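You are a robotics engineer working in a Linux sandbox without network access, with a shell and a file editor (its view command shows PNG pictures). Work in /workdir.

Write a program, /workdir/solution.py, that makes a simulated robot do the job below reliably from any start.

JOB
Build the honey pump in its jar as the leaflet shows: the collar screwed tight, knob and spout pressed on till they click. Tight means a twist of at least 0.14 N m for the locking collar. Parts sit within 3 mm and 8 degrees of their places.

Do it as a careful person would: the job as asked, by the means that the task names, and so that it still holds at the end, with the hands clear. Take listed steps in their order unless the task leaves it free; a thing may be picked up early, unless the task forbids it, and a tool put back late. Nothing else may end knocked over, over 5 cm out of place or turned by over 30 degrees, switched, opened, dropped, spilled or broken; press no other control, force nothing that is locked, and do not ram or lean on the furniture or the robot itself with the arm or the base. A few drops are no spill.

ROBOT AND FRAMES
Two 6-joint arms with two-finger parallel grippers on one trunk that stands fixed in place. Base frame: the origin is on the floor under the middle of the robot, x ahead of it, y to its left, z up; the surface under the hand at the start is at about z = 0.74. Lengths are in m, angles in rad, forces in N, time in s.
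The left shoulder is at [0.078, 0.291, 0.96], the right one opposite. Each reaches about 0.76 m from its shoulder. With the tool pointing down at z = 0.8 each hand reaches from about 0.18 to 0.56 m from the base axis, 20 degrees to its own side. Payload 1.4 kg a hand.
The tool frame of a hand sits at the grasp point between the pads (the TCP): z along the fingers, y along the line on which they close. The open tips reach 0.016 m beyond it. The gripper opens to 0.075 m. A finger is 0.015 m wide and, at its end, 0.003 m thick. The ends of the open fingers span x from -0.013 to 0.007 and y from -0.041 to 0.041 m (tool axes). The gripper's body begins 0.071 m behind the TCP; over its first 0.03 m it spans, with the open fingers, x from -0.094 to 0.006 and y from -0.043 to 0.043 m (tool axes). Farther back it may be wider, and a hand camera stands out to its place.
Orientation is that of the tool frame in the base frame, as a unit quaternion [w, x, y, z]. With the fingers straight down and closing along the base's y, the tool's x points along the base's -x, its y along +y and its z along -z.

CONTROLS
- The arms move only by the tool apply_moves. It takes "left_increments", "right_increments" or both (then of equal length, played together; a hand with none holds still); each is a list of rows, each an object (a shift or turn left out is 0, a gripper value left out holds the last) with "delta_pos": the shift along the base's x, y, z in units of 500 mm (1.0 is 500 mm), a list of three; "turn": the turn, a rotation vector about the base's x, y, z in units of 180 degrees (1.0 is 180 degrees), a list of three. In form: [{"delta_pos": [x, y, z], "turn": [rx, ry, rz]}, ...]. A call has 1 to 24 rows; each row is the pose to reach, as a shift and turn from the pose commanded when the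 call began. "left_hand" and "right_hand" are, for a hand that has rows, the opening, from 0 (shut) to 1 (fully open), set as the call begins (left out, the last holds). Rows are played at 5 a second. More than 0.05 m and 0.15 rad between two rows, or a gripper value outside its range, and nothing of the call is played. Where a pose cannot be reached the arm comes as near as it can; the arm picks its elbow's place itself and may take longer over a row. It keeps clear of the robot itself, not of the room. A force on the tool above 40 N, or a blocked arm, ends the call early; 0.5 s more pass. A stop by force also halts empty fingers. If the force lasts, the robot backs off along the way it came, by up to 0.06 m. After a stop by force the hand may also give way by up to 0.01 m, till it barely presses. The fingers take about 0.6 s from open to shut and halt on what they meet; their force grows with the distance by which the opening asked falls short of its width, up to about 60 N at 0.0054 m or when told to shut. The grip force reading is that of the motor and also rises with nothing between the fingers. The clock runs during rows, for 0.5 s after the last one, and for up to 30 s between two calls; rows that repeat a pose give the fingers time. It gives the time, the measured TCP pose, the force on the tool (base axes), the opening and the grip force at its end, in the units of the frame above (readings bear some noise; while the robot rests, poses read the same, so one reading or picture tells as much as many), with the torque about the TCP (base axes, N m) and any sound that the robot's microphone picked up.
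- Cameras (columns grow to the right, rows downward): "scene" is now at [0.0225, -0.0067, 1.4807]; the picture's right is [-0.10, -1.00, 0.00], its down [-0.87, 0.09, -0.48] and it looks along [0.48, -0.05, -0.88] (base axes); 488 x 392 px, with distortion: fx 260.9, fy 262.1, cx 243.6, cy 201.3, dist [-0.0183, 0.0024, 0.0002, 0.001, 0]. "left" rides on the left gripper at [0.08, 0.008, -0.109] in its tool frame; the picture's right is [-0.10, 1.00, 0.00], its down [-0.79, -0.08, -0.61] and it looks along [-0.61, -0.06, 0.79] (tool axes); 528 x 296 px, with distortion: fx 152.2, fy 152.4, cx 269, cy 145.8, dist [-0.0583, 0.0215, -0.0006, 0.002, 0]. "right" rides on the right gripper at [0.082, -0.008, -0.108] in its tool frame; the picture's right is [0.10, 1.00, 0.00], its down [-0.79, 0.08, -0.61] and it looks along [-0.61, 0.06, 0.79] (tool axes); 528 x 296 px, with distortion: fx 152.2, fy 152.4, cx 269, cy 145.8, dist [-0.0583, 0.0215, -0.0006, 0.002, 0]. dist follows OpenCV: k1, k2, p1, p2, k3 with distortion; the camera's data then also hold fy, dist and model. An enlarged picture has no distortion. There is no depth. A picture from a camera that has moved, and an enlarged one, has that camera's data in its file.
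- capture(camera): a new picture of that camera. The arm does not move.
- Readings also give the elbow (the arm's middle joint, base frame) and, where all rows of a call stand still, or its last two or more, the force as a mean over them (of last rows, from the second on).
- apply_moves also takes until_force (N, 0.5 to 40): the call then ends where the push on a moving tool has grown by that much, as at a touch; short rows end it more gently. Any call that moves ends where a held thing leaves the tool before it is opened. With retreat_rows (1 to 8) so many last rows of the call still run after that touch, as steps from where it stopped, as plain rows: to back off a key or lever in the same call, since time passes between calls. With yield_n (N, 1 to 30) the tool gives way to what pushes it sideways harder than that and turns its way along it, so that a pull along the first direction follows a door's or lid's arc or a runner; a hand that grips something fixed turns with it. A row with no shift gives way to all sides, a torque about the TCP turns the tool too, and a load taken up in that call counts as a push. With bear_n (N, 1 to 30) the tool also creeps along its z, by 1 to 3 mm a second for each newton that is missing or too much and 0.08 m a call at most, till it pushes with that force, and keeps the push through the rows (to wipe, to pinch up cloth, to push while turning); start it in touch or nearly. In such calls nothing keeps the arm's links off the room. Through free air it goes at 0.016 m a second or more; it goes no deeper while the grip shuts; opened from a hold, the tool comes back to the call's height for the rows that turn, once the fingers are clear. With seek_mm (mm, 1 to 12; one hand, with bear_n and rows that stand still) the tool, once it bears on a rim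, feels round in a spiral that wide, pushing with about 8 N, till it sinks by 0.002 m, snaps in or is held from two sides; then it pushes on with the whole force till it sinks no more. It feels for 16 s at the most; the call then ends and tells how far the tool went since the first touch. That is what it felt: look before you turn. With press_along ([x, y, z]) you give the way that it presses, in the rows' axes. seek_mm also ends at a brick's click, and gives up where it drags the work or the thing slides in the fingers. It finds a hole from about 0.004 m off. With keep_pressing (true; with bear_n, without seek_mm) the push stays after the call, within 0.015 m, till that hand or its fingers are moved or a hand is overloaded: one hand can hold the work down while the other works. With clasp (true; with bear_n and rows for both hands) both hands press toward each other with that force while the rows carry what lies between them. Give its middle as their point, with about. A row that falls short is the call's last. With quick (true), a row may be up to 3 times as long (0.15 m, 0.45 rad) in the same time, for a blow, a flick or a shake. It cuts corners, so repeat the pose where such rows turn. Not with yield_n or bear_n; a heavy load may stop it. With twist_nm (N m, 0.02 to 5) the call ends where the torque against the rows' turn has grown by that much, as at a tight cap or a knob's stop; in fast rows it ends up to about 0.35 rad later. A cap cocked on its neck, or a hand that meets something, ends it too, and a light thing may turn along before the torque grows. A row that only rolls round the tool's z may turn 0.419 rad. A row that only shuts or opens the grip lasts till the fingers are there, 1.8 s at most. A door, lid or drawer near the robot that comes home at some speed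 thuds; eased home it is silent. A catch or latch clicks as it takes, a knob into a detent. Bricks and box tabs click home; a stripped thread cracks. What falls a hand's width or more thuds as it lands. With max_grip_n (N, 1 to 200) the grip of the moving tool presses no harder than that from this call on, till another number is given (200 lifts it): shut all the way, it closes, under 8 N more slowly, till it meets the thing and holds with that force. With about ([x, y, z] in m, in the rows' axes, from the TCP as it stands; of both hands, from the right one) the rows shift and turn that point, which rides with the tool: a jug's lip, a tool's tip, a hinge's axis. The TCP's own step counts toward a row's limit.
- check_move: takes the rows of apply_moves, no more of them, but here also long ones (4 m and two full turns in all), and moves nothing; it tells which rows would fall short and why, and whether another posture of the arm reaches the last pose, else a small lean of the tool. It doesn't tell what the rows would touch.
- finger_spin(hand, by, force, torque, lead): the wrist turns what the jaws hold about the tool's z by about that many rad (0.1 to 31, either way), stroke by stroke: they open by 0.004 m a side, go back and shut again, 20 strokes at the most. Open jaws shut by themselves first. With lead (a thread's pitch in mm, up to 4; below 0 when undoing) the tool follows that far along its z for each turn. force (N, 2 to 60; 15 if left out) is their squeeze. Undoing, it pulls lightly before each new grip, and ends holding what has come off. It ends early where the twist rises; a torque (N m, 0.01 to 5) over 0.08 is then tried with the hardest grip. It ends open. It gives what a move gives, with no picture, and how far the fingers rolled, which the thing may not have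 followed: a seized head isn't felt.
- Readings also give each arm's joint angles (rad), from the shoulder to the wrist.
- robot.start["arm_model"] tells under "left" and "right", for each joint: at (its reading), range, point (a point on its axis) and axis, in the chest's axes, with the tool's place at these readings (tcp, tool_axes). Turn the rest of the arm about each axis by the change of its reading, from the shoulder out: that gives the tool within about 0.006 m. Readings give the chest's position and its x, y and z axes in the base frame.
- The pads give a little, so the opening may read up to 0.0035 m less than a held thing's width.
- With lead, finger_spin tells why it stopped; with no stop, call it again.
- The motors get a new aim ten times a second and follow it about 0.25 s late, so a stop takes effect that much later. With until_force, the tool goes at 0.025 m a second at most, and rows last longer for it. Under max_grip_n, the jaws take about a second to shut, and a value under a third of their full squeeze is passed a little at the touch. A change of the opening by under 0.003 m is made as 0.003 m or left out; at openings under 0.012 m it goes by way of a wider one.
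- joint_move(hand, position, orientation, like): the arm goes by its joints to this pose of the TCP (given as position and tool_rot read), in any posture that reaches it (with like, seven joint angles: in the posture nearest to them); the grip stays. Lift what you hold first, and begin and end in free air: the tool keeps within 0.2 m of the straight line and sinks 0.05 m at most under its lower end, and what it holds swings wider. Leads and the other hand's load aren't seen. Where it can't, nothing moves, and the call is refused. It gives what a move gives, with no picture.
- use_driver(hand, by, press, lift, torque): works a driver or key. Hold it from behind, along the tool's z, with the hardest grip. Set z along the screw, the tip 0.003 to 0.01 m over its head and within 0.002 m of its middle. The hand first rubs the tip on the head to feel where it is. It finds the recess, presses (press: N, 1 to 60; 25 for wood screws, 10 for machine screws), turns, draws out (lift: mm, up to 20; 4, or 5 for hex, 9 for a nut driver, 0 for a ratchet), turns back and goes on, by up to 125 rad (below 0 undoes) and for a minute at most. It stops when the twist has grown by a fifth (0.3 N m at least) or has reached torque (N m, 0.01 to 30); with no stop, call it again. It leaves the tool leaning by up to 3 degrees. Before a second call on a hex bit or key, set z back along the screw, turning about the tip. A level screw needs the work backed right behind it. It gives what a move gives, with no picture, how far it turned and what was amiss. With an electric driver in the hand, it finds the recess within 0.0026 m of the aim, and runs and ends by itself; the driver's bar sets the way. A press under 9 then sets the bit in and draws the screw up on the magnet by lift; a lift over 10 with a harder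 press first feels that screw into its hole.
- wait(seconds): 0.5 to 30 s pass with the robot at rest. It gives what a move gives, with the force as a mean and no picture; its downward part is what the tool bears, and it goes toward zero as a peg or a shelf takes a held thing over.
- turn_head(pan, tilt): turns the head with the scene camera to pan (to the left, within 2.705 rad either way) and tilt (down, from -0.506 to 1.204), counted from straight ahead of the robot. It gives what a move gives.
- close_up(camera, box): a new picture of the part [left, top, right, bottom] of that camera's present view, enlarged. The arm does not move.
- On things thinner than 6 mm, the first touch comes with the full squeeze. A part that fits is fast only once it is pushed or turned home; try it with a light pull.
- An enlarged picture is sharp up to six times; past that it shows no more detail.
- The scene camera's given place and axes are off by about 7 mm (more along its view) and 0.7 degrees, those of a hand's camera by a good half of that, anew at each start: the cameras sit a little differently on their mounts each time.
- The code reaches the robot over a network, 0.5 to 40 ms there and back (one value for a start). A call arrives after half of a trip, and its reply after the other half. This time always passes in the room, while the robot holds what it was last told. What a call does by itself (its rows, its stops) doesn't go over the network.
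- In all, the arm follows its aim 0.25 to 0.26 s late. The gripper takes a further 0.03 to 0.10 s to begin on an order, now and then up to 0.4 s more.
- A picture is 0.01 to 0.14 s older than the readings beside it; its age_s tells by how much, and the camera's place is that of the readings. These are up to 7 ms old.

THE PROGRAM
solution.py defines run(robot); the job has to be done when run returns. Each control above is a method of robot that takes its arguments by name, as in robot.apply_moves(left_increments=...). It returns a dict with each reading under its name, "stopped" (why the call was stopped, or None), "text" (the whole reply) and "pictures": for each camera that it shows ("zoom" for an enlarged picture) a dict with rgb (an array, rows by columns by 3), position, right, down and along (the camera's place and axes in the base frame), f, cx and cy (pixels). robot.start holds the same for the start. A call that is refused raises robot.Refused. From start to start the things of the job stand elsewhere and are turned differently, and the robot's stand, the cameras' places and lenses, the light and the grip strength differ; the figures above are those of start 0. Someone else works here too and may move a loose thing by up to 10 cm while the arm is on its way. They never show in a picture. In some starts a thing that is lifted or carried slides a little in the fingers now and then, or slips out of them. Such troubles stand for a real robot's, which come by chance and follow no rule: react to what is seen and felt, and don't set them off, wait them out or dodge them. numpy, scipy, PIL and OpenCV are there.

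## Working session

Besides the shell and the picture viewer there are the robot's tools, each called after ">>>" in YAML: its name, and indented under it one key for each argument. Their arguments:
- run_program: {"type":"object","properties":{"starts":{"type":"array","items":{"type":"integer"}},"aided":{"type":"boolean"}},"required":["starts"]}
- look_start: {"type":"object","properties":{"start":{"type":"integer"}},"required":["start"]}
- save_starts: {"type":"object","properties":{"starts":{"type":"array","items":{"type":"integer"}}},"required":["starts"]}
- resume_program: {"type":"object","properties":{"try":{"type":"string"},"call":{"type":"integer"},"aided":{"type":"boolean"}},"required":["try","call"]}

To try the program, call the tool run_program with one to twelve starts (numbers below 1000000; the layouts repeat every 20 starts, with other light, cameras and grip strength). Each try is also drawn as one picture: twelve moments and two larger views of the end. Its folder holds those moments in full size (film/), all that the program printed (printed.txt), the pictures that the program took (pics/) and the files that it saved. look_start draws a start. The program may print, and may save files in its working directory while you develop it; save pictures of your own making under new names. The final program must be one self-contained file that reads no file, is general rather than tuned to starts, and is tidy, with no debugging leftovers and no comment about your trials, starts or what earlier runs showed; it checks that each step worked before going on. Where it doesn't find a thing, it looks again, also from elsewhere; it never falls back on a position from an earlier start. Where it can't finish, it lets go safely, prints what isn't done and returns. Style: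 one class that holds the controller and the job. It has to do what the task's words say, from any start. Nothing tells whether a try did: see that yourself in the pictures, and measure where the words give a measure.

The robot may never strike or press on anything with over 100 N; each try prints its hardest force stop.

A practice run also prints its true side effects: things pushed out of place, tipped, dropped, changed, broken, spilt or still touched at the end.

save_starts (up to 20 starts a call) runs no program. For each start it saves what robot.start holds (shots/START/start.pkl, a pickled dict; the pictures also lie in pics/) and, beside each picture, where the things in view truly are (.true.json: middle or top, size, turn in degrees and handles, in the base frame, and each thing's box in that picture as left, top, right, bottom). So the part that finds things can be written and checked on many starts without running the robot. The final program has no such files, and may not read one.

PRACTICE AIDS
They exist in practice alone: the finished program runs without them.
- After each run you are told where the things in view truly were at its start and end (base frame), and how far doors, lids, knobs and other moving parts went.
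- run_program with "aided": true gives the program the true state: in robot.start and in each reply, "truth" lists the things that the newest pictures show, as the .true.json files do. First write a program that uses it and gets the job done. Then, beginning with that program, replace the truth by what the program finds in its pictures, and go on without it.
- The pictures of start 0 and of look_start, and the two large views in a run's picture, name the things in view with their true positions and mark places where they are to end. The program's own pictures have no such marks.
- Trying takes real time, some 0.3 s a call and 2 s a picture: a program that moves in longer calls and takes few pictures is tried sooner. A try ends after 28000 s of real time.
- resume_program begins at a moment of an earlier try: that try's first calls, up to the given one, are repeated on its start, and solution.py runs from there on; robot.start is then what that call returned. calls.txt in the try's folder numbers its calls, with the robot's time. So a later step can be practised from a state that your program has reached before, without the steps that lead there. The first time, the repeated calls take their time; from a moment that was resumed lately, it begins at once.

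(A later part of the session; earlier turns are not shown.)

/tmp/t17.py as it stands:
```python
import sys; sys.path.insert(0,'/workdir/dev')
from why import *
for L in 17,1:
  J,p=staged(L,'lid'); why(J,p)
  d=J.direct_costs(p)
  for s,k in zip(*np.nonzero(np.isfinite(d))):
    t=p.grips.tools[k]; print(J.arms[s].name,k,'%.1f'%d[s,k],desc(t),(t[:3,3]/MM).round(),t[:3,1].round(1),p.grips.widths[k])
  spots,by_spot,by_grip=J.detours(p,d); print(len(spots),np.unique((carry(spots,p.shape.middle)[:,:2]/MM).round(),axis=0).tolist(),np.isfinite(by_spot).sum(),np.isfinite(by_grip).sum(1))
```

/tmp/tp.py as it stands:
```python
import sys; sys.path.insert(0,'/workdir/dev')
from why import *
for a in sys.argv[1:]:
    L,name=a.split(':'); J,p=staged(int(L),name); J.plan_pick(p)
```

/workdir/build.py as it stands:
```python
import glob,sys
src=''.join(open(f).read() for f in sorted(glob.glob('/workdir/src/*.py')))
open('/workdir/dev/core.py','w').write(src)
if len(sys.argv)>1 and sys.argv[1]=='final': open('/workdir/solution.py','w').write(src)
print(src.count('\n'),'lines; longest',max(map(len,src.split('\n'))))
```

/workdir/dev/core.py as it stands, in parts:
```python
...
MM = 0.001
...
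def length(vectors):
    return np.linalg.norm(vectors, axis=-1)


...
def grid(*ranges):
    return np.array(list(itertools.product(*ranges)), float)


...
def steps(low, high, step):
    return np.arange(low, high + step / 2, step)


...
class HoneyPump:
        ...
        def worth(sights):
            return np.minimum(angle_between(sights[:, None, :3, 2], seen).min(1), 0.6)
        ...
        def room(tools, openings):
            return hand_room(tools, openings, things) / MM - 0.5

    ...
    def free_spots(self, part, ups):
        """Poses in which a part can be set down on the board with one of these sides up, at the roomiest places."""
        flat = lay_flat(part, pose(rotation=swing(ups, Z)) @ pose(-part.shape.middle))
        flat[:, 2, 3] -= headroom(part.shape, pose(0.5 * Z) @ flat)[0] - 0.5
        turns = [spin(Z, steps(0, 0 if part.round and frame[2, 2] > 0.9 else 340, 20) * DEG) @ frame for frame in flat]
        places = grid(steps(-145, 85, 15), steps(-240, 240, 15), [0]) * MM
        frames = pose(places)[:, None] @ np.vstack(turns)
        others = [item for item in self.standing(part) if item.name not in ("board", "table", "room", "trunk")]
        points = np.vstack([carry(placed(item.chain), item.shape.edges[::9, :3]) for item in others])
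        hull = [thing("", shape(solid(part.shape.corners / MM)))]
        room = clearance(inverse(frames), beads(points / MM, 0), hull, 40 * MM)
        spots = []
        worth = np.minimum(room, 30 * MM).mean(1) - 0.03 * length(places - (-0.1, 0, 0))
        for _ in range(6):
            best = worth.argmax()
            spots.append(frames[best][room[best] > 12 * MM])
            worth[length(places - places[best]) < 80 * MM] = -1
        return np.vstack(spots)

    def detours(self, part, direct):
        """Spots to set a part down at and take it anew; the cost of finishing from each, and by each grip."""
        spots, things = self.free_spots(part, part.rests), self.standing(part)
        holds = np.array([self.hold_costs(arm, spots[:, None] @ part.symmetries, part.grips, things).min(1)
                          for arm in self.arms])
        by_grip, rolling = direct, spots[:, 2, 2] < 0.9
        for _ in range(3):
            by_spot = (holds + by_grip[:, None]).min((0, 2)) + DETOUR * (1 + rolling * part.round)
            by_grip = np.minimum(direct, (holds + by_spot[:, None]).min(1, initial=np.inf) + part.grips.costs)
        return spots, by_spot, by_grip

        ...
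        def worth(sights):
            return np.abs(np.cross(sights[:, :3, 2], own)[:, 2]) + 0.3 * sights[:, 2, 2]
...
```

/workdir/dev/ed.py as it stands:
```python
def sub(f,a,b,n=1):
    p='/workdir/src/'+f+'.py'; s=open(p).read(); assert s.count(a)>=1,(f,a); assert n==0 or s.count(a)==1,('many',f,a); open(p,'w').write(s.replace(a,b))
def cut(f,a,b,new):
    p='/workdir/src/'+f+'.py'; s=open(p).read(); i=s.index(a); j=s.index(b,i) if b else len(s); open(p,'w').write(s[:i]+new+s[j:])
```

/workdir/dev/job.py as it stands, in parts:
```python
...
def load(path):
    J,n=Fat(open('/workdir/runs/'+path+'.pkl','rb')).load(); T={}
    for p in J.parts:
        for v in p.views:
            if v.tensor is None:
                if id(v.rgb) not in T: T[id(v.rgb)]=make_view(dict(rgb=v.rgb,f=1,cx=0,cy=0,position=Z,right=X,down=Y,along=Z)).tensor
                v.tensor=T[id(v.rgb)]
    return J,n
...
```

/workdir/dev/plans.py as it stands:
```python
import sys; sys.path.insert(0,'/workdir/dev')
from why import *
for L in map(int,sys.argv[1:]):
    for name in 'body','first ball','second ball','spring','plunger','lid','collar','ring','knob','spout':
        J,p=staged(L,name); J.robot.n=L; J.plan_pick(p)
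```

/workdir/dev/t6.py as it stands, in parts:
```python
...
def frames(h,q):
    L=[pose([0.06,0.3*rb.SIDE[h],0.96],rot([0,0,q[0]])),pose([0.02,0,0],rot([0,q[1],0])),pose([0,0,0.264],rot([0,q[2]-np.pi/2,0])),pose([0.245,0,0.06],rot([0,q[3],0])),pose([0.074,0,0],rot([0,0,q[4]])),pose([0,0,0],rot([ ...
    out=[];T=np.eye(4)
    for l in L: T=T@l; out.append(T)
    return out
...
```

View /tmp/b.png

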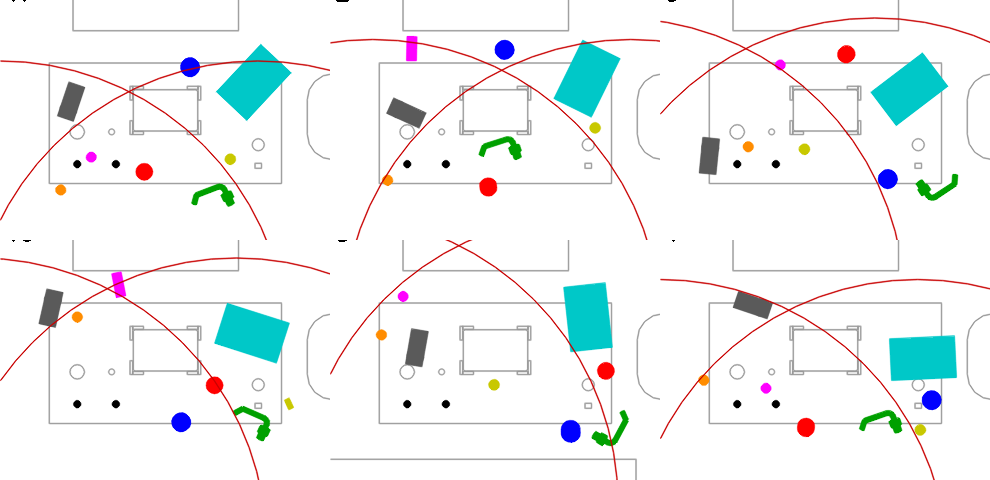

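```bash
cd /workdir/dev; export OMP_NUM_THREADS=1 OPENBLAS_NUM_THREADS=1; python3 - <<'E'
from ed import sub, cut
cut('j_plan','        spots = []\n','    def detours','''        worth = np.minimum(room, 30 * MM) - 0.03 * length(places - (-0.1, 0, 0))[:, None]
        chosen = np.zeros(room.shape, bool)
        for _ in range(6):
            best = worth.argmax(0)
            chosen[best, np.arange(len(best))] = True
            worth[length(places[:, None] - places[best]) < 80 * MM] = -1
        return frames[chosen & (room > 5 * MM)]

''')
sub('j_plan','places = grid(steps(-145, 85, 15), steps(-240, 240, 15), [0]) * MM','places = grid(steps(-145, 85, 10), steps(-240, 240, 10), [0]) * MM')
E
cd ..; python3 build.py; python3 /tmp/t17.py 2>&1 | grep "^[0-9]" | cut -c1-50,300-; python3 /tmp/tp.py 17:lid 1:lid 2:lid 14:knob 13:body 3:spout
```

```text
2002 lines; longest 133
71 [[-135.0, -60.0], [-125.0, -50.0], [-115.0, -50 [35.0, -170.0], [45.0, -210.0], [45.0, 190.0], [45.0, 240.0], [55.0, -200.0], [55.0, -180.0], [55.0, -170.0], [55.0, 210.0], [65.0, -200.0], [65.0, 160.0], [65.0, 190.0], [75.0, -240.0], [75.0, 160.0], [85.0, -230.0], [85.0, -170.0], [85.0, 120.0], [85.0, 130.0], [85.0, 160.0], [85.0, 180.0], [85.0, 190.0], [85.0, 200.0], [85.0, 220.0], [85.0, 240.0]] 64 [222 505]
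84 [[-125.0, -50.0], [-115.0, -70.0], [-115.0, -50 [-15.0, -170.0], [-5.0, -160.0], [15.0, -240.0], [15.0, -210.0], [15.0, -190.0], [15.0, 240.0], [25.0, -240.0], [25.0, -200.0], [35.0, -210.0], [35.0, -170.0], [45.0, -180.0], [45.0, 190.0], [45.0, 240.0], [55.0, -180.0], [55.0, -170.0], [55.0, 210.0], [65.0, -200.0], [65.0, 160.0], [65.0, 190.0], [75.0, -240.0], [75.0, -180.0], [75.0, 160.0], [85.0, -230.0], [85.0, -170.0], [85.0, -150.0], [85.0, -140.0], [85.0, -110.0], [85.0, -10.0], [85.0, -0.0], [85.0, 10.0], [85.0, 120.0], [85.0, 160.0], [85.0, 180.0], [85.0, 190.0], [85.0, 200.0], [85.0, 220.0], [85.0, 240.0]] 78 [467 483]
[0] plan lid right [10.63  0.85] w 9.5 tilt 45 head -43  at [  65.2 -205.5    0. ] [  -0.   -0. -133.] 1s
[0] plan lid right [13.32  1.37] w 9.5 tilt 7 head 93  at [ -18.  -227.2    0. ] [  -0.    -0.  -177.2] 1s
[0] plan lid right [10.45  1.2 ] w 9.5 tilt 45 head -26  at [  73.9 -213.3    0. ] [ 0.   0.  63.8] 1s
[0] plan knob left [14.89  1.69] w 38.0 tilt 53 head -29  at [-127.3 -318.7    8.9] [ 0. -0. -1.] 11s
[0] plan body left [15.08  1.22] w 24.5 tilt 60 head -45  at [136.4 271.4   5.2] [-106.5  -34.9 -106.5] 7s
[0] plan spout right [20.11  7.96] w 25.0 tilt 16 head -179 SKEW25 at [-203.4 -242.2    1.6] [ -32.2 -126.7   97. ] 15s
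```

```bash
cd /workdir
cat solution.py; cat lg
```

```text
import sys; sys.path.insert(0,'/workdir/dev')
from job import *
def run(robot): play(robot,most=5)
#!/bin/bash
# lg RUN from to : log lines between two calls
awk -v a=$2 -v b=$3 '/^\[[0-9]+\]/{n=substr($1,2,length($1)-2)+0} n>=a&&n<=b' runs/$1/log.txt | grep -v "stops so far: [0-9]*'\] $\|== state\|^  \|^$" | sed 's/  */ /g; s/\[ /[/g; s/ \]/]/g' | cut -c1-${4:-190}
```

>>> run_program:
  starts: [1,7,12,16]

```text
start 1: the program ran to its end; ended at 1367 s after 750 calls; force stops 0; side effects: none; picture: runs/050_start1/film.png
truly, at the start (base frame, m): pump body middle [0.669, 0.083, 0.81], turned 71.0 degrees; valve ball middle [0.44, 0.12, 0.768], turned -90.0 degrees; valve ball middle [0.44, 0.03, 0.768], turned -90.0 degrees; pump spring middle [0.477, 0.053, 0.781], turned 20.0 degrees; pump plunger middle [0.496, 0.197, 0.782], turned 69.0 degrees; jar lid middle [0.547, -0.312, 0.768], turned 93.0 degrees; portion ring middle [0.381, -0.305, 0.745], turned 59.0 degrees; locking collar middle [0.45, -0.331, 0.767], turned -20.0 degrees; pump knob middle [0.385, -0.04, 0.761], turned -153.0 degrees; pump spout middle [0.392, -0.21, 0.766], turned 19.0 degrees; honey jar middle [0.565, -0.085, 0.799], turned -90.0 degrees; pump board middle [0.535, -0.085, 0.77], turned -90.0 degrees
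truly, at the end (base frame, m): pump body middle [0.565, -0.084, 0.814], turned -91.0 degrees; pump plunger middle [0.636, 0.023, 0.762], turned -128.0 degrees; jar lid middle [0.547, -0.312, 0.768], turned 93.0 degrees; portion ring middle [0.381, -0.305, 0.745], turned 59.0 degrees; pump knob middle [0.385, -0.04, 0.761], turned -154.0 degrees; pump spout middle [0.392, -0.21, 0.766], turned 19.0 degrees; honey jar middle [0.565, -0.085, 0.799], turned -90.0 degrees; pump board middle [0.535, -0.085, 0.77], turned -90.0 degrees; pump leaflet middle [0.852, -0.062, 0.873], turned -97.0 degrees; green staff t-shirt middle [0.55, -0.505, 0.784], its own corners (two of the hem, then the upper outer ends) [[0.454, -0.523, 0.742], [0.565, -0.489, 0.741], [0.456, -0.603, 0.749], [0.474, -0.443, 0.741]], the middle of its top edge [0.656, -0.535, 0.746], 12% lying open
Trouble: the plunger slipped out of the fingers.
Trouble: no grip was found with which the plunger goes in.
Trouble: no grip was found with which the plunger goes in.
Trouble: no hand can get at the plunger.
Trouble: no hand can get at the plunger.
CRASH KeyError('too many troubles')
real 1493 cpu 345

start 7: the program ran to its end; ended at 1153 s after 778 calls; force stops 0; side effects: none; picture: runs/050_start7/film.png
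truly, at the start (base frame, m): pump body middle [0.549, 0.233, 0.81], turned 109.0 degrees; valve ball middle [0.34, 0.17, 0.768], turned -90.0 degrees; valve ball middle [0.34, 0.08, 0.768], turned -90.0 degrees; pump spring middle [0.387, 0.071, 0.781], turned -114.0 degrees; pump plunger middle [0.593, 0.062, 0.782], turned -167.0 degrees; jar lid middle [0.538, -0.269, 0.768], turned 153.0 degrees; portion ring middle [0.313, -0.179, 0.759], turned -174.0 degrees; locking collar middle [0.284, -0.111, 0.762], turned -45.0 degrees; pump knob middle [0.574, -0.073, 0.766], turned -167.0 degrees; pump spout middle [0.291, -0.027, 0.757], turned 171.0 degrees; honey jar middle [0.465, -0.035, 0.799], turned -90.0 degrees; pump board middle [0.435, -0.035, 0.77], turned -90.0 degrees; green staff t-shirt middle [0.45, -0.455, 0.784], its own corners (two of the hem, then the upper outer ends) [[0.354, -0.473, 0.742], [0.465, -0.439, 0.741], [0.356, -0.553, 0.749], [0.374, -0.393, 0.741]], the middle of its top edge [0.556, -0.485, 0.746], 12% lying open
truly, at the end (base frame, m): pump body middle [0.465, -0.034, 0.814], turned -91.0 degrees; pump plunger middle [0.466, -0.014, 0.879], turned -167.0 degrees; jar lid middle [0.465, -0.035, 0.858], turned -91.0 degrees; portion ring middle [0.466, -0.014, 0.88], turned 146.0 degrees; locking collar middle [0.466, -0.014, 0.861], turned 133.0 degrees; pump knob middle [0.466, -0.014, 0.924], turned -124.0 degrees; pump spout middle [0.428, -0.061, 0.876], turned -89.0 degrees; green staff t-shirt middle [0.45, -0.455, 0.784], its own corners (two of the hem, then the upper outer ends) [[0.354, -0.473, 0.742], [0.465, -0.439, 0.741], [0.356, -0.553, 0.749], [0.374, -0.393, 0.741]], the middle of its top edge [0.556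, -0.485, 0.746], 12% lying open
Trouble: the fingers missed the part.
The pump is built.
real 1750 cpu 197

start 12: the program ran to its end; ended at 2225 s after 1167 calls; force stops 0; side effects: none; picture: runs/050_start12/film.png
truly, at the start (base frame, m): pump body middle [0.614, 0.206, 0.81], turned 62.0 degrees; valve ball middle [0.39, 0.17, 0.768], turned -90.0 degrees; valve ball middle [0.39, 0.08, 0.768], turned -90.0 degrees; pump spring middle [0.53, 0.178, 0.781], turned -1.0 degrees; pump plunger middle [0.487, 0.202, 0.796], turned 0.0 degrees; jar lid middle [0.585, -0.2, 0.768], turned 93.0 degrees; portion ring middle [0.417, -0.325, 0.745], turned -124.0 degrees; locking collar middle [0.328, -0.127, 0.761], turned -162.0 degrees; pump knob middle [0.497, -0.289, 0.766], turned -74.0 degrees; pump spout middle [0.324, -0.257, 0.759], turned -151.0 degrees; honey jar middle [0.515, -0.035, 0.799], turned -90.0 degrees; pump board middle [0.485, -0.035, 0.77], turned -90.0 degrees; green staff t-shirt middle [0.5, -0.455, 0.784], its own corners (two of the hem, then the upper outer ends) [[0.404, -0.473, 0.742], [0.515, -0.439, 0.741], [0.406, -0.553, 0.749], [0.424, -0.393, 0.741]], the middle of its top edge [0.606, -0.485, 0.746], 12% lying open
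truly, at the end (base frame, m): pump body middle [0.515, -0.035, 0.814], turned -92.0 degrees; pump plunger middle [0.516, -0.016, 0.879], turned -45.0 degrees; jar lid middle [0.515, -0.034, 0.858], turned -91.0 degrees; portion ring middle [0.516, -0.015, 0.88], turned -144.0 degrees; locking collar middle [0.516, -0.015, 0.861], turned -90.0 degrees; pump knob middle [0.516, -0.016, 0.924], turned -67.0 degrees; pump spout middle [0.322, -0.257, 0.759], turned -149.0 degrees; honey jar middle [0.515, -0.035, 0.799], turned -91.0 degrees; pump board middle [0.485, -0.035, 0.77], turned -90.0 degrees; pump leaflet middle [0.828, -0.1, 0.873], turned -86.0 degrees
Trouble: the spring was not where it had been.
Trouble: the collar does not come tight.
Trouble: the collar does not come tight.
Trouble: the collar does not come tight.
Trouble: the collar does not come tight.
CRASH KeyError('too many troubles')
real 5000 cpu 169

start 16: the program ran to its end; ended at 553 s after 222 calls; force stops 0; side effects: none; picture: runs/050_start16/film.png
truly, at the start (base frame, m): pump body middle [0.613, 0.13, 0.81], turned 167.0 degrees; valve ball middle [0.39, 0.07, 0.768], turned -90.0 degrees; valve ball middle [0.39, -0.02, 0.768], turned -90.0 degrees; pump spring middle [0.669, -0.027, 0.751], turned 100.0 degrees; pump plunger middle [0.592, 0.069, 0.796], turned 7.0 degrees; jar lid middle [0.555, -0.336, 0.768], turned 72.0 degrees; portion ring middle [0.391, -0.421, 0.751], turned 24.0 degrees; locking collar middle [0.349, -0.172, 0.767], turned -13.0 degrees; pump knob middle [0.434, -0.249, 0.766], turned -118.0 degrees; pump spout middle [0.35, -0.332, 0.758], turned 160.0 degrees; honey jar middle [0.515, -0.135, 0.799], turned -90.0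 degrees; pump board middle [0.485, -0.135, 0.77], turned -90.0 degrees; green staff t-shirt middle [0.5, -0.555, 0.784], its own corners (two of the hem, then the upper outer ends) [[0.404, -0.573, 0.742], [0.515, -0.539, 0.741], [0.406, -0.653, 0.749], [0.424, -0.493, 0.741]], the middle of its top edge [0.606, -0.585, 0.746], 12% lying open
truly, at the end (base frame, m): pump body middle [0.516, -0.136, 0.814], turned -90.0 degrees; valve ball middle [0.515, -0.117, 0.774], turned 164.0 degrees; pump spring middle [0.674, -0.036, 0.751], turned -78.0 degrees; pump plunger middle [0.592, 0.069, 0.796], turned 7.0 degrees; jar lid middle [0.555, -0.336, 0.768], turned 72.0 degrees; portion ring middle [0.391, -0.421, 0.751], turned 24.0 degrees; locking collar middle [0.349, -0.172, 0.767], turned -13.0 degrees; pump knob middle [0.434, -0.249, 0.766], turned -118.0 degrees; pump spout middle [0.35, -0.332, 0.758], turned 160.0 degrees; honey jar middle [0.515, -0.135, 0.799], turned -90.0 degrees; pump board middle [0.485, -0.135, 0.77], turned -90.0 degrees; pump leaflet middle [0.8, -0.073, 0.873], turned -89.0 degrees
Trouble: no hand can get at the spring.
Trouble: no hand can get at the spring.
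Trouble: no hand can get at the spring.
Trouble: no hand can get at the spring.
Trouble: no hand can get at the spring.
CRASH KeyError('too many troubles')
real 763 cpu 285
```

```bash
cd /workdir; ls runs | tail -6; ./lg 050_start12 330 1200 170 | grep -v "line_up\|grasp" | head -120
```

```text
049_start7
049_start9
050_start1
050_start12
050_start16
050_start7
[331] confirm lid right 0.23 agree 0.69 304.3/0 [-0.3 0.2 -0. -0. 0. -0.1]
[341] measure lid slip [1.5 -0.2 0.8 0. 1.2 -0.] at [-147.3 49.2 43.6] [1.4 0.2] agree [0.91 0.83]
[341] put lid right tilt 61 head 90 26.0 cost 1.2
[349] measure lid slip [-3.5 1.4 0.8 0.2 -1.5 -0.5] at [0.1 9.6 201.1] [-1.4 -1.9] agree [0.76 0.83 0.85] host [0.6 -0.2 4.1] [-0. -0. 1.]
[356] measure lid slip [-0.2 -0.1 -0.3 -0. 0.2 -0.3] at [1. 5.4 159.7] [-0.5 -0.1] agree [0.69 0.84 0.79] host [0.4 -0.2 4.] [-0. -0. -0.4]
[363] measure lid slip [0.7 -0.3 -1.4 0.1 -0. 0.] at [1.4 -1. 121.7] [-0.1 0.1] agree [0.73 0.77 0.78] host [0.5 0.3 4.] [-0. -0. -0.4]
[371] measure lid slip [-0.1 0.2 0. -0. -0.1 -0.] at [0.6 0.5 121.5] [-0.1 -0.1] agree [0.73 0.78 0.75] host [0.6 0.4 4.] [-0. -0. -0.5]
[373] in, offset [0.2 0.2 -24.4] helpers 1
[380] watch lid 0.80 [-1. 0.4 90.7] [0.2 0. -0.2] [0.74 0.84 0.8]
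[380] DONE install_lid t=0
[384] confirm collar right 0.45 agree 0.77 0.7/1 [0.1 0.3 0.3 0.3 0.3 -138.8]
[384] plan collar left [1.98 1.04] w 42.3 tilt 44 head -97 at [-181.8 -92. -5.2] [-0.43 0. 0.9] 0s
[390] confirm collar left 0.41 agree 0.63 0.6/1 [-0. 0.2 0.3 -0.1 -0. 0.1]
[400] measure collar slip [-1.3 0.1 1.3 0.4 -1. -0.5] at [-186.2 -88.4 31.7] [-23.1 -0.7] agree [0.81 0.]
[400] put collar left tilt 51 head -45 14.0 cost 0.7
[407] measure collar slip [-0.2 -1.2 -0. -0.2 -0.3 0.3] at [-4.8 21.1 164.2] [0.4 -0.9] agree [0.79 0.62 0.49] host [1.1 21.1 84.5] [-0. -0.01 1.]
[415] measure collar slip [0.1 0.4 0.2 -0.1 2. -0.] at [1.1 21. 150.7] [1.4 -1.3] agree [0.76 0.68 0.5] host [1.1 21.5 84.1] [-0. -0.02 1.]
[421] measure collar slip [0.4 0.7 -0.5 0.2 0.2 -0.3] at [-1.3 19.3 135.] [0.7 0.5] agree [0.76 0.63 0.45] host [0.4 0.2 4.] [-0. -0. -0.]
[430] measure collar slip [-0. -0.7 -0.4 0.1 -1.1 -0.1] at [0.1 20.4 120.7] [-0.9 1.] agree [0.72 0.65 0.66] host [0.4 0.2 4.] [0. -0. 0.1]
[432] in, offset [-0.1 0.2 -13.4] helpers 1
[439] watch collar 0.69 [-0.2 20.7 100.9] [-0.01 0. 1.] [0.71 0.65 0.7]
[439] DONE install_collar t=0
[456] stroke right 25 True
[463] stroke right 25 True
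[470] stroke right 25 True
[477] stroke right 25 True
[484] stroke right 25 True
[491] stroke right 25 True
[498] stroke right 25 True
[505] stroke right 25 True
[512] stroke right 25 True
[519] stroke right 25 True
[526] stroke right 25 True
[533] stroke right 25 True
[540] stroke right 25 True
[547] stroke right 25 True
[554] stroke right 25 True
[561] stroke right 25 True
[561] TROUBLE tighten_collar RuntimeError('the collar does not come tight') tighten
[577] stroke right 25 True
[584] stroke right 25 True
[591] stroke right 25 True
[598] stroke right 25 True
[605] stroke right 25 True
[612] stroke right 25 True
[619] stroke right 25 True
[626] stroke right 25 True
[633] stroke right 25 True
[640] stroke right 25 True
[647] stroke right 25 True
[654] stroke right 25 True
[661] stroke right 25 True
[668] stroke right 25 True
[675] stroke right 25 True
[682] stroke right 25 True
[682] TROUBLE tighten_collar RuntimeError('the collar does not come tight') tighten
[700] stroke right 25 True
[707] stroke right 25 True
[714] stroke right 25 True
[721] stroke right 25 True
[728] stroke right 25 True
[735] stroke right 25 True
[742] stroke right 25 True
[749] stroke right 25 True
[756] stroke right 25 True
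[763] stroke right 25 True
[770] stroke right 25 True
[777] stroke right 25 True
[784] stroke right 25 True
[791] stroke right 25 True
[798] stroke right 25 True
[805] stroke right 25 True
[805] TROUBLE tighten_collar RuntimeError('the collar does not come tight') tighten
[821] stroke right 25 True
[828] stroke right 25 True
[835] stroke right 25 True
[842] stroke right 25 True
[849] stroke right 25 True
[856] stroke right 25 True
[863] stroke right 25 True
[870] stroke right 25 True
[877] stroke right 25 True
[884] stroke right 25 True
[891] stroke right 25 True
[898] stroke right 25 True
[905] stroke right 25 True
[912] stroke right 25 True
[919] stroke right 25 True
[923] !! ['stopped in row 3 (right hand): the torque grew by the amount asked; the commanded pose is now the measured one'] 
[927] stroke right 25 False
[934] twist_test 0.24
[934] TROUBLE tighten_collar RuntimeError('the collar does not come tight') tighten
[947] !! ['stopped in row 4 (right hand): the held thing left the tool; the commanded pose is now the measured one'] 
[948] !! ['stopped (right hand): the held thing left the tool; the commanded pose is now the measured one'] 
[951] stroke right 25 False
[958] twist_test 0.23
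[965] stroke right 25 True
[972] stroke right 25 True
[979] stroke right 25 True
[986] stroke right 25 True
[993] stroke right 25 True
[1000] stroke right 25 True
[1004] !! ['stopped in row 3 (right hand): the torque grew by the amount asked; the commanded pose is now the measured one'] 
[1008] stroke right 25 False
[1015] twist_test 0.23
[1022] stroke right 25 True
[1029] stroke right 25 True
[1036] stroke right 25 True
[1040] !! ['stopped in row 4 (right hand): the torque grew by the amount asked; the commanded pose is now the measured one'] 
[1044] stroke right 25 False
[1051] twist_test 0.27
[1057] watch collar 0.65 [-0.3 19.1 96.3] [-0.01 -0.02 1.] [0.65 0.]
[1057] DONE tighten_collar t=0
[1060] confirm ring right 0.32 agree 0.43 5.3/3 [-1.8 -0.8 15.1 176.9 -10.5 3.2]
[1060] plan ring right [2.78 1.1] w 23.6 tilt 27 head 51 at [-100.2 -289.1 1.1] [-0.04 -0.04 -1.] 1s
[1064] confirm ring right 0.29 agree 0.39 1.2/0 [1.9 -1.8 4.1 2.7 -2.2 -0.]
[1075] measure ring slip [-2. -0.1 -0.4 0.4 1.1 -0.2] at [-100.4 -291.4 41.8] [-0.7 -1.5] agree [0.51 0.82]
[1075] put ring right tilt 31 head 31 25.0 cost 0.9
[1082] measure ring slip [-0.9 0.2 1.8 -0.5 -0.9 0.3] at [-1.2 24.2 205.7] [0.6 1.4] agree [0.59 0.68 0.96] host [0.5 20.5 83.5] [-0. 0. 1.]
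[1089] measure ring slip [0. 0. 0.1 0.1 0.2 -0.] at [-0.2 20.7 184.9] [-0.1 -0.4] agree [0.58 0.57 0.53] host [0. 20.4 83.8] [0. -0. 1.]
```

```bash
cd /workdir; ls runs/050_start12 | head -30; sed -n '450,458p;520,527p' runs/050_start12/calls.txt | cut -c1-200; ./lg 050_start12 1089 1200 200 | grep -v "line_up" ; tail -12 runs/050_start12/log.txt | cut -c1-200
```

```text
body.pkl
calls.txt
collar.pkl
film
film.png
find_parts.pkl
first_ball.pkl
knob.pkl
lid.pkl
log.txt
peer124_fi_1.pk
peer161_se_1.pk
peer254_sp_1.pk
pics
plunger.pkl
printed.txt
ring.pkl
s
second_ball.pkl
solution.py
spring.pkl
survey190.png
survey27.png
tighten_collar.pkl
450 637.8 s apply_moves
451 638.6 s apply_moves
452 644.4 s apply_moves
453 645.7 s apply_moves
454 646.9 s apply_moves
455 652.3 s apply_moves
456 653.7 s apply_moves
457 655.5 s apply_moves
458 656.8 s apply_moves
520 814.4 s apply_moves
521 815.1 s apply_moves
522 821.3 s apply_moves
523 822.9 s apply_moves
524 824.1 s apply_moves
525 829.4 s apply_moves
526 830.7 s apply_moves
527 832.1 s apply_moves
[1089] measure ring slip [0. 0. 0.1 0.1 0.2 -0.] at [-0.2 20.7 184.9] [-0.1 -0.4] agree [0.58 0.57 0.53] host [0. 20.4 83.8] [0. -0. 1.]
[1091] in, offset [-0. -0.8 -26.1] helpers 1
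[1098] watch ring 0.67 [0.9 20. 120.4] [-0.01 0.01 1.] [0.64 0.77 0.59]
[1098] DONE install_ring t=0
[1102] confirm knob right 0.71 agree 0.74 1.2/0 [0.2 0.1 -0. -0. 0. 111.7]
[1102] plan knob right [3.21 0.82] w 38.0 tilt 30 head -8 at [-18. -255.1 0.] [-0. -0. 1.] 0s
[1106] confirm knob right 0.40 agree 0.69 1.2/0 [0. -0. 0. 0. -0. -0.3]
[1111] grasp 38.0 -> 36.7 56N
[1115] measure knob slip [-1.2 0.2 1.5 0.5 3.6 -0.3] at [-20.7 -255.1 41.4] [4.1 -0.2] agree [0.82 0.78]
[1115] put knob right tilt 34 head 1 11.0 cost 1.8
[1122] measure knob slip [0.7 -0.1 -1.1 -0.2 0.3 0.1] at [-2.6 21.2 195.] [0.2 -0.3] agree [0.7 0.57 0.68] host [-0.2 20.1 84.4] [0. 0. 1.]
[1129] measure knob slip [-0.2 0.2 0.8 0.3 -1.1 -0.1] at [-1.1 20.5 172.9] [-0.9 0.6] agree [0.74 0.64 0.65] host [-0.5 19.8 84.4] [0.01 0. 1.]
[1142] measure knob slip [-0.2 -0.4 0. -0.9 0.7 0.6] at [0.8 19.3 175.] [0.7 -0.9] agree [0.71 0.6 0.77] host [-0.5 20.1 84.3] [-0. 0.01 1.]
[1148] measure knob slip [0. 0.1 0.1 -0.2 -0.1 0.2] at [-1. 20.8 176.3] [-0.1 -0.4] agree [0.7 0.63 0.67] host [-0.5 20.2 84.2] [-0. 0. 1.]
[1150] in, offset [0.9 1.4 -9.6] helpers 1
[1151] glide 9 [-0.8 1.5 1.3] F [-0.3, -0.4, 12.3] [-0.01, 0.05, 0.01]
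[1152] glide 12 [-0.4 1.7 2.] F [1.0, 1.5, 12.9] [-0.02, -0.01, -0.04]
[1153] glide 15 [-0.6 0.6 1.6] F [-0.6, 0.1, 14.9] [0.0, 0.02, 0.03]
[1154] !! ['heard: snap'] 
[1154] glide 18 [0.3 1.2 2.3] F [-1.7, -0.9, 19.6] [0.02, -0.02, -0.03]
[1162] watch knob 0.67 [-0.1 19.7 158.7] [0.05 -0.02 1.] [0.67 0.66 0.68]
[1162] DONE install_knob t=0
[1167] watch spout 0.30 [-23.1 14. 13.5] [-86.5 -71.5 54.5] [0.19 0.51]
[1167] plan spout left [inf inf] w 25.0 tilt 74 head 169 at [-23.1 14. 13.5] [-86.5 -71.5 54.5] 14s
[1167] plan_drag None 1s
[1167] TROUBLE install_spout RuntimeError('no hand can get at the spout') pick < bring < install
Traceback (most recent call last):
RuntimeError: no hand can get at the spout
During handling of the above exception, another exception occurred:
Traceback (most recent call last):
KeyError: 'too many troubles'
    while tasks and self.persist(*tasks[0][1:]):
                    ~~~~~~~~~~~~^^^^^^^^^^^^^^^
  File "/workdir/dev/job.py", line 59, in persist
    ok=super().persist(logged,*a)
  File "/workdir/dev/core.py", line 1982, in persist
    step(*arguments)
    ~~~~^^^^^^^^^^^^
  File "/workdir/dev/job.py", line 57, in logged
    if s.trouble_count>s.most_troubles: raise KeyError('too many troubles')
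                                        ^^^^^^^^^^^^^^^^^^^^^^^^^^^^^^^^^^^
KeyError: 'too many troubles'
```

```bash
cd /workdir; ./lg 050_start7 0 1200 150 | grep -v "line_up\|grasp\|measure\|confirm\|DONE\|   glide" | head -90
```

```text
[29] survey body 0.47 1.1/0 | firs 0.50 | seco 0.19 | spri 0.37 1.0/0 | plun 0.80 0.6/0 | lid 0.74 1.4/0 | coll 0.67 1.5/1 | ring 1.44 0.9/0 | knob 0.
[32] plan body left [7.03 0.66] w 31.6 tilt 60 head 34 at [84.8 269.3 -0.] [-0. -0. -161.3] 6s
[52] set_down True [46.5 220.1 2.] [-0.3 -0.1 100.1] (np.float64(inf),)
[55] plan body left [1.58 0.67] w 31.6 tilt 60 head 25 at [46.5 220.2 0.] [0. -0. 100.2] 0s
[69] put body left tilt 59 head -75 16.0 cost 1.0
[88] in, offset [2.2 1. -13.1] helpers 1
[95] watch body 0.63 [-0.5 0.9 5.3] [-0. -0. 0.1] [0.53 0.59 0.7]
[99] plan first ball left [2.2 0.74] w 16.0 tilt 23 head -45 at [-125.3 205.6 13.8] [0. 0. 1.] 0s
[113] put first ball left tilt 23 head -45 -4.0 cost 0.9
[122] in, offset [-0.6 -0.2 6.] helpers 1
[123] !! ['heard: thud'] 
[128] peer first ball True n 73 spot 27 rim 137/168 ratio 0.19 eye [2. 20. 287.]
[132] plan second ball right [2.16 0.89] w 16.0 tilt 30 head 60 at [-125.1 115.3 14.] [0. 0. 1.] 0s
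[147] put second ball right tilt 31 head 45 -4.0 cost 0.7
[156] in, offset [-0.5 -1.1 1.3] helpers 1
[157] !! ['heard: thud'] 
[162] peer second ball True n 73 spot 19 rim 150/183 ratio 0.13 eye [-0. -28. 277.]
[166] plan spring left [1.39 0.59] w 22.0 tilt 37 head -60 at [-78.3 105.9 0.] [0. 0. 1.] 1s
[179] put spring left tilt 37 head -43 30.0 cost 0.8
[200] in, offset [0.4 0.7 -30.1] helpers 1
[206] peer spring True n 73 spot 13 rim 144/172 ratio 0.09 eye [-0. 21. 289.]
[210] plan plunger left [1.12 0.54] w 9.7 tilt 53 head -45 at [128.4 97.3 -14.] [0. 0. 1.] 0s
[224] put plunger left tilt 52 head -45 35.0 cost 0.5
[268] in, offset [0.8 -0.9 -32.6] helpers 1
[275] watch plunger 0.71 [1.3 20.7 83.9] [-0.01 0. 1.] [0.71 0.66 0.74]
[279] plan lid right [1.79 0.72] w 9.5 tilt 38 head -27 at [73.6 -234.7 0.] [-0. -0. -116.7] 0s
[293] put lid right tilt 38 head 90 26.0 cost 1.0
[326] in, offset [0.7 -0. -25.] helpers 1
[333] watch lid 0.75 [-0.3 0.9 91.] [-0.1 -0.4 -0.3] [0.68 0.82 0.79]
[337] plan collar right [2.59 0.9] w 42.3 tilt 21 head 116 at [-175.3 -75.5 -2.1] [-0.54 -0.02 0.84] 0s
[350] put collar right tilt 46 head -33 14.0 cost 1.7
[381] in, offset [0.8 0.4 -12.8] helpers 0
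[386] watch collar 0.83 [1.1 20.8 102.1] [-0.02 -0.01 1.] [0.83 0.]
[402] stroke right 25 True
[409] stroke right 25 True
[416] stroke right 25 True
[423] stroke right 25 True
[430] stroke right 25 True
[437] stroke right 25 True
[444] stroke right 25 True
[451] stroke right 25 True
[458] stroke right 25 True
[465] stroke right 25 True
[472] stroke right 25 False
[479] twist_test 0.33
[485] watch collar 0.68 [1.1 19.5 94.6] [-0.02 0.01 1.] [0.6 0.77]
[488] plan ring right [2.84 1.15] w 23.6 tilt 23 head 86 at [-152.3 -144.7 0.] [0. -0. 1.] 1s
[500] put ring right tilt 24 head 45 25.0 cost 0.9
[521] in, offset [0.3 0.3 -24.8] helpers 1
[528] watch ring 0.63 [1. 21.6 120.1] [-0.02 -0.02 1.] [0.58 0.58 0.74]
[533] plan knob right [4.24 1.96] w 38.0 tilt 30 head 90 at [109.4 -37.8 0.] [0. -0. 1.] 0s
[573] survey knob 0.82 13.6/90 | spou 0.64 2.3/-0
[576] plan knob right [22.35 8.89] w 38.0 tilt 28 head 56 SKEW14 at [109.1 -39.2 4.9] [1. -0. -0.] 13s
[576] plan_drag ('right', 'tilt 45 head 60', array([31., -116., 0.])) 2s
[584] glide 2.0 [-5. -3.3 -11.8] F [-3.3, 1.0, 1.6] [-0.01, -0.01, -0.02]
[609] survey knob 0.65 14.5/82 | spou 0.66 2.4/-1
[613] plan knob right [7.95 2.76] w 38.0 tilt 33 head 65 at [132.6 -44.5 4.9] [-1. -0.06 -0.] 13s
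[633] set_down True [-133.5 -170.3 17.9] [-0.49 0.87 0.01] (np.float64(inf),)
[636] plan knob right [4.9 0.92] w 38.0 tilt 16 head 135 at [-142.6 -147.8 18.9] [0.46 -0.89 0.] 0s
[649] put knob right tilt 75 head 60 11.0 cost 3.7
[672] in, offset [0.1 0.4 -8.6] helpers 1
[673] glide 9 [0.4 1.5 3.2] F [-1.7, -0.5, 8.8] [0.1, -0.03, 0.03]
[674] glide 12 [0.1 2.2 2.9] F [-1.0, -1.9, 12.1] [0.11, 0.08, 0.03]
[675] glide 15 [0.6 4.2 4.] F [-1.8, -4.0, 13.8] [0.07, 0.04, -0.01]
[676] glide 16 [1. 4.1 3.9] F [-2.9, -3.6, 14.1] [0.09, 0.05, 0.01]
[677] glide 16 [1. 4.1 3.9] F [-2.4, -3.2, 14.8] [0.1, 0.04, -0.03]
[678] glide 16 [1. 4.1 3.9] F [-1.2, -2.8, 13.5] [0.09, -0.01, 0.01]
[679] glide 16 [1. 4.1 3.9] F [-3.0, -3.3, 13.6] [0.1, 0.04, -0.03]
[680] glide 16 [1. 4.1 3.9] F [-1.4, -3.7, 14.3] [0.09, 0.02, 0.02]
[681] glide 16 [1. 4.1 3.9] F [-1.5, -3.3, 15.4] [0.1, 0.03, -0.02]
[682] glide 16 [1.4 5.5 6.1] F [-1.6, -2.5, 11.0] [0.02, -0.07, -0.02]
[683] !! ['heard: snap'] 
[683] glide 17 [1.1 4.6 5.4] F [-1.7, -3.1, 16.3] [0.09, 0.1, -0.02]
[691] watch knob 0.58 [0.7 21.3 158.7] [-0. -0.01 1.] [0.65 0.33 0.73]
[695] plan spout right [11.63 5.68] w 25.0 tilt 22 head 117 at [-197.9 -22.8 -3.1] [-48.1 68.7 -87.5] 13s
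[707] put spout right tilt 64 head 106 17.0 cost 5.9
[734] in, offset [0.7 0.1 -14.5] helpers 1
[735] glide 9 [0.4 -0.3 2.] F [-3.2, -0.3, 9.0] [-0.02, -0.01, 0.02]
[736] glide 12 [0.8 -0.5 1.9] F [-1.2, -0.8, 11.9] [0.02, 0.02, 0.02]
[737] glide 15 [1.2 -1.2 2.] F [-1.1, -0.4, 14.2] [0.01, 0.06, 0.03]
[738] glide 18 [0.6 0.5 2.3] F [0.5, -2.1, 17.7] [-0.04, 0.08, 0.0]
[739] glide 21 [-1.1 2.5 1.7] F [3.8, -6.5, 22.7] [-0.12, 0.08, 0.04]
[740] glide 23 [-1.3 2.8 1.6] F [1.4, -5.5, 23.1] [-0.03, 0.08, -0.02]
[741] glide 23 [-1.1 2.9 1.8] F [0.5, -5.8, 23.3] [-0.05, 0.02, -0.01]
[742] glide 23 [-1.1 2.9 1.8] F [1.3, -5.5, 22.9] [-0.07, 0.05, -0.02]
[743] glide 23 [-1.1 2.9 1.8] F [0.9, -5.8, 23.5] [-0.05, -0.01, -0.03]
[744] glide 23 [-0.5 4.1 3.] F [0.7, -4.8, 22.3] [0.09, -0.08, 0.02]
[745] glide 23 [-2.2 2.9 2.5] F [4.9, -4.2, 18.1] [0.08, 0.19, -0.02]
[746] glide 23 [-1.4 4. 2.9] F [-0.3, -5.2, 20.9] [-0.06, -0.02, -0.09]
[747] glide 22 [-0.2 3.8 3.8] F [0.9, -6.5, 18.6] [0.18, 0.04, 0.06]
```

```bash
cd /workdir; ./lg 050_start7 528 612 170; ./lg 050_start7 747 800 150 | grep -v "line_up"; echo; ./lg 050_start12 0 30 330; ./lg 050_start12 162 195 300
```

```text
[528] watch ring 0.63 [1. 21.6 120.1] [-0.02 -0.02 1.] [0.58 0.58 0.74]
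[528] DONE install_ring t=0
[533] confirm knob right 0.65 agree 0.66 0.7/0 [0.6 -0.4 0. 0. -0. -80.6]
[533] plan knob right [4.24 1.96] w 38.0 tilt 30 head 90 at [109.4 -37.8 0.] [0. -0. 1.] 0s
[537] confirm knob right 0.44 agree 0.65 0.7/0 [0.1 -0.2 0. -0. -0. -0.]
[539] line_up 1 [5.8 0.6 4.8] -> [-1.1 -0.2 -0.7]
[541] line_up 1 [0.4 0.7 1.1] -> [-0.3 0.5 0.5]
[544] grasp 38.0 -> 52.4 0N
[544] TROUBLE install_knob RuntimeError('the fingers missed the part') grasp < pick < bring < install
[551] confirm knob right -0.03 agree 0.02 GONE
[573] survey knob 0.82 13.6/90 | spou 0.64 2.3/-0
[576] confirm knob right 0.24 agree 0.42 13.6/90 [-0. 0.2 -0. 0. 0.3 -143.8]
[576] plan knob right [22.35 8.89] w 38.0 tilt 28 head 56 SKEW14 at [109.1 -39.2 4.9] [1. -0. -0.] 13s
[576] plan_drag ('right', 'tilt 45 head 60', array([31., -116., 0.])) 2s
[581] line_up 3 [-3.6 0.3 14.5] -> [0.4 0.6 -2.2]
[584] glide 2.0 [-5. -3.3 -11.8] F [-3.3, 1.0, 1.6] [-0.01, -0.01, -0.02]
[588] confirm knob right -0.25 agree 0.00 GONE
[609] survey knob 0.65 14.5/82 | spou 0.66 2.4/-1
[747] glide 22 [-0.2 3.8 3.8] F [0.9, -6.5, 18.6] [0.18, 0.04, 0.06]
[755] watch spout 0.65 [-1. -25.4 110.5] [-0.1 -3.6 -2.8] [0.59 0.69 0.66]
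[755] plan spout right [3.55 1.09] w 10.6 tilt 34 head -3 at [-1. -25.4 110.5] [-0.1 -3.6 -2.8] 0s
[761] watch spout 0.69 [-0.6 -25.6 110.] [-2.1 -3.6 -2.7] [0.66 0.78]
[767] grasp 10.6 -> 10.9 50N
[768] glide 9 [0.6 -0.2 2.1] F [-3.0, -0.1, 9.0] [0.05, -0.13, -0.04]
[769] glide 12 [1.2 0.4 2.1] F [-2.1, -0.4, 12.7] [0.08, -0.17, 0.01]
[770] glide 15 [1.3 0.3 1.8] F [-2.3, -0.3, 14.8] [-0.01, -0.16, 0.02]
[771] !! ['heard: snap'] 
[771] glide 18 [1.3 0.1 0.5] F [-2.3, -1.2, 20.7] [0.41, -0.31, 0.13]
[777] watch spout 0.65 [0. -25.7 108.5] [-1.3 -1.2 0.6] [0.63 0.69]
[777] DONE install_spout t=0

[7] DONE find_kit t=0
[27] survey body 0.38 0.7/0 | firs 0.33 | seco 0.21 | spri 0.35 0.8/0 | plun 1.02 0.9/0 | lid 1.02 0.8/0 | coll 0.84 1.2/1 | ring 1.33 1.3/0 | knob 2.28 1.8/0 | spou 0.12 272.1/-31
[27] DONE find_parts t=25
[30] confirm body left 0.32 agree 0.72 1.4/0 [-1.1 -1.2 0. 0. 0. -0.1]
[30] plan body left [6.59 0.66] w 31.6 tilt 60 head 31 at [100. 242. 0.] [0. -0. 151.1] 8s
[165] confirm spring left 0.14 agree 0.43 0.7/0 [0.8 0.2 55. 176.3 -36.3 -0.]
[165] plan spring left [1.57 0.6] w 22.0 tilt 30 head -28 at [15.1 213.5 55.] [-0. -0. -1.] 1s
[169] confirm spring left -0.01 agree 0.38 GONE
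[169] TROUBLE install_spring RuntimeError('the spring was not where it had been') pick < bring < install
[190] survey spri 0.45 0.6/0 | plun 1.02 0.7/0 | lid 0.89 0.5/0 | coll 0.84 0.9/0 | ring 0.94 1.3/0 | knob 1.80 1.2/0 | spou 0.11 255.1/-6
[193] confirm spring left 0.28 agree 0.55 0.6/0 [0. 0.1 0. -0. 0. -0.3]
[193] plan spring right [2.07 1.19] w 22.0 tilt 60 head 42 at [15.2 213.3 55.] [0. 0. -1.] 1s
```

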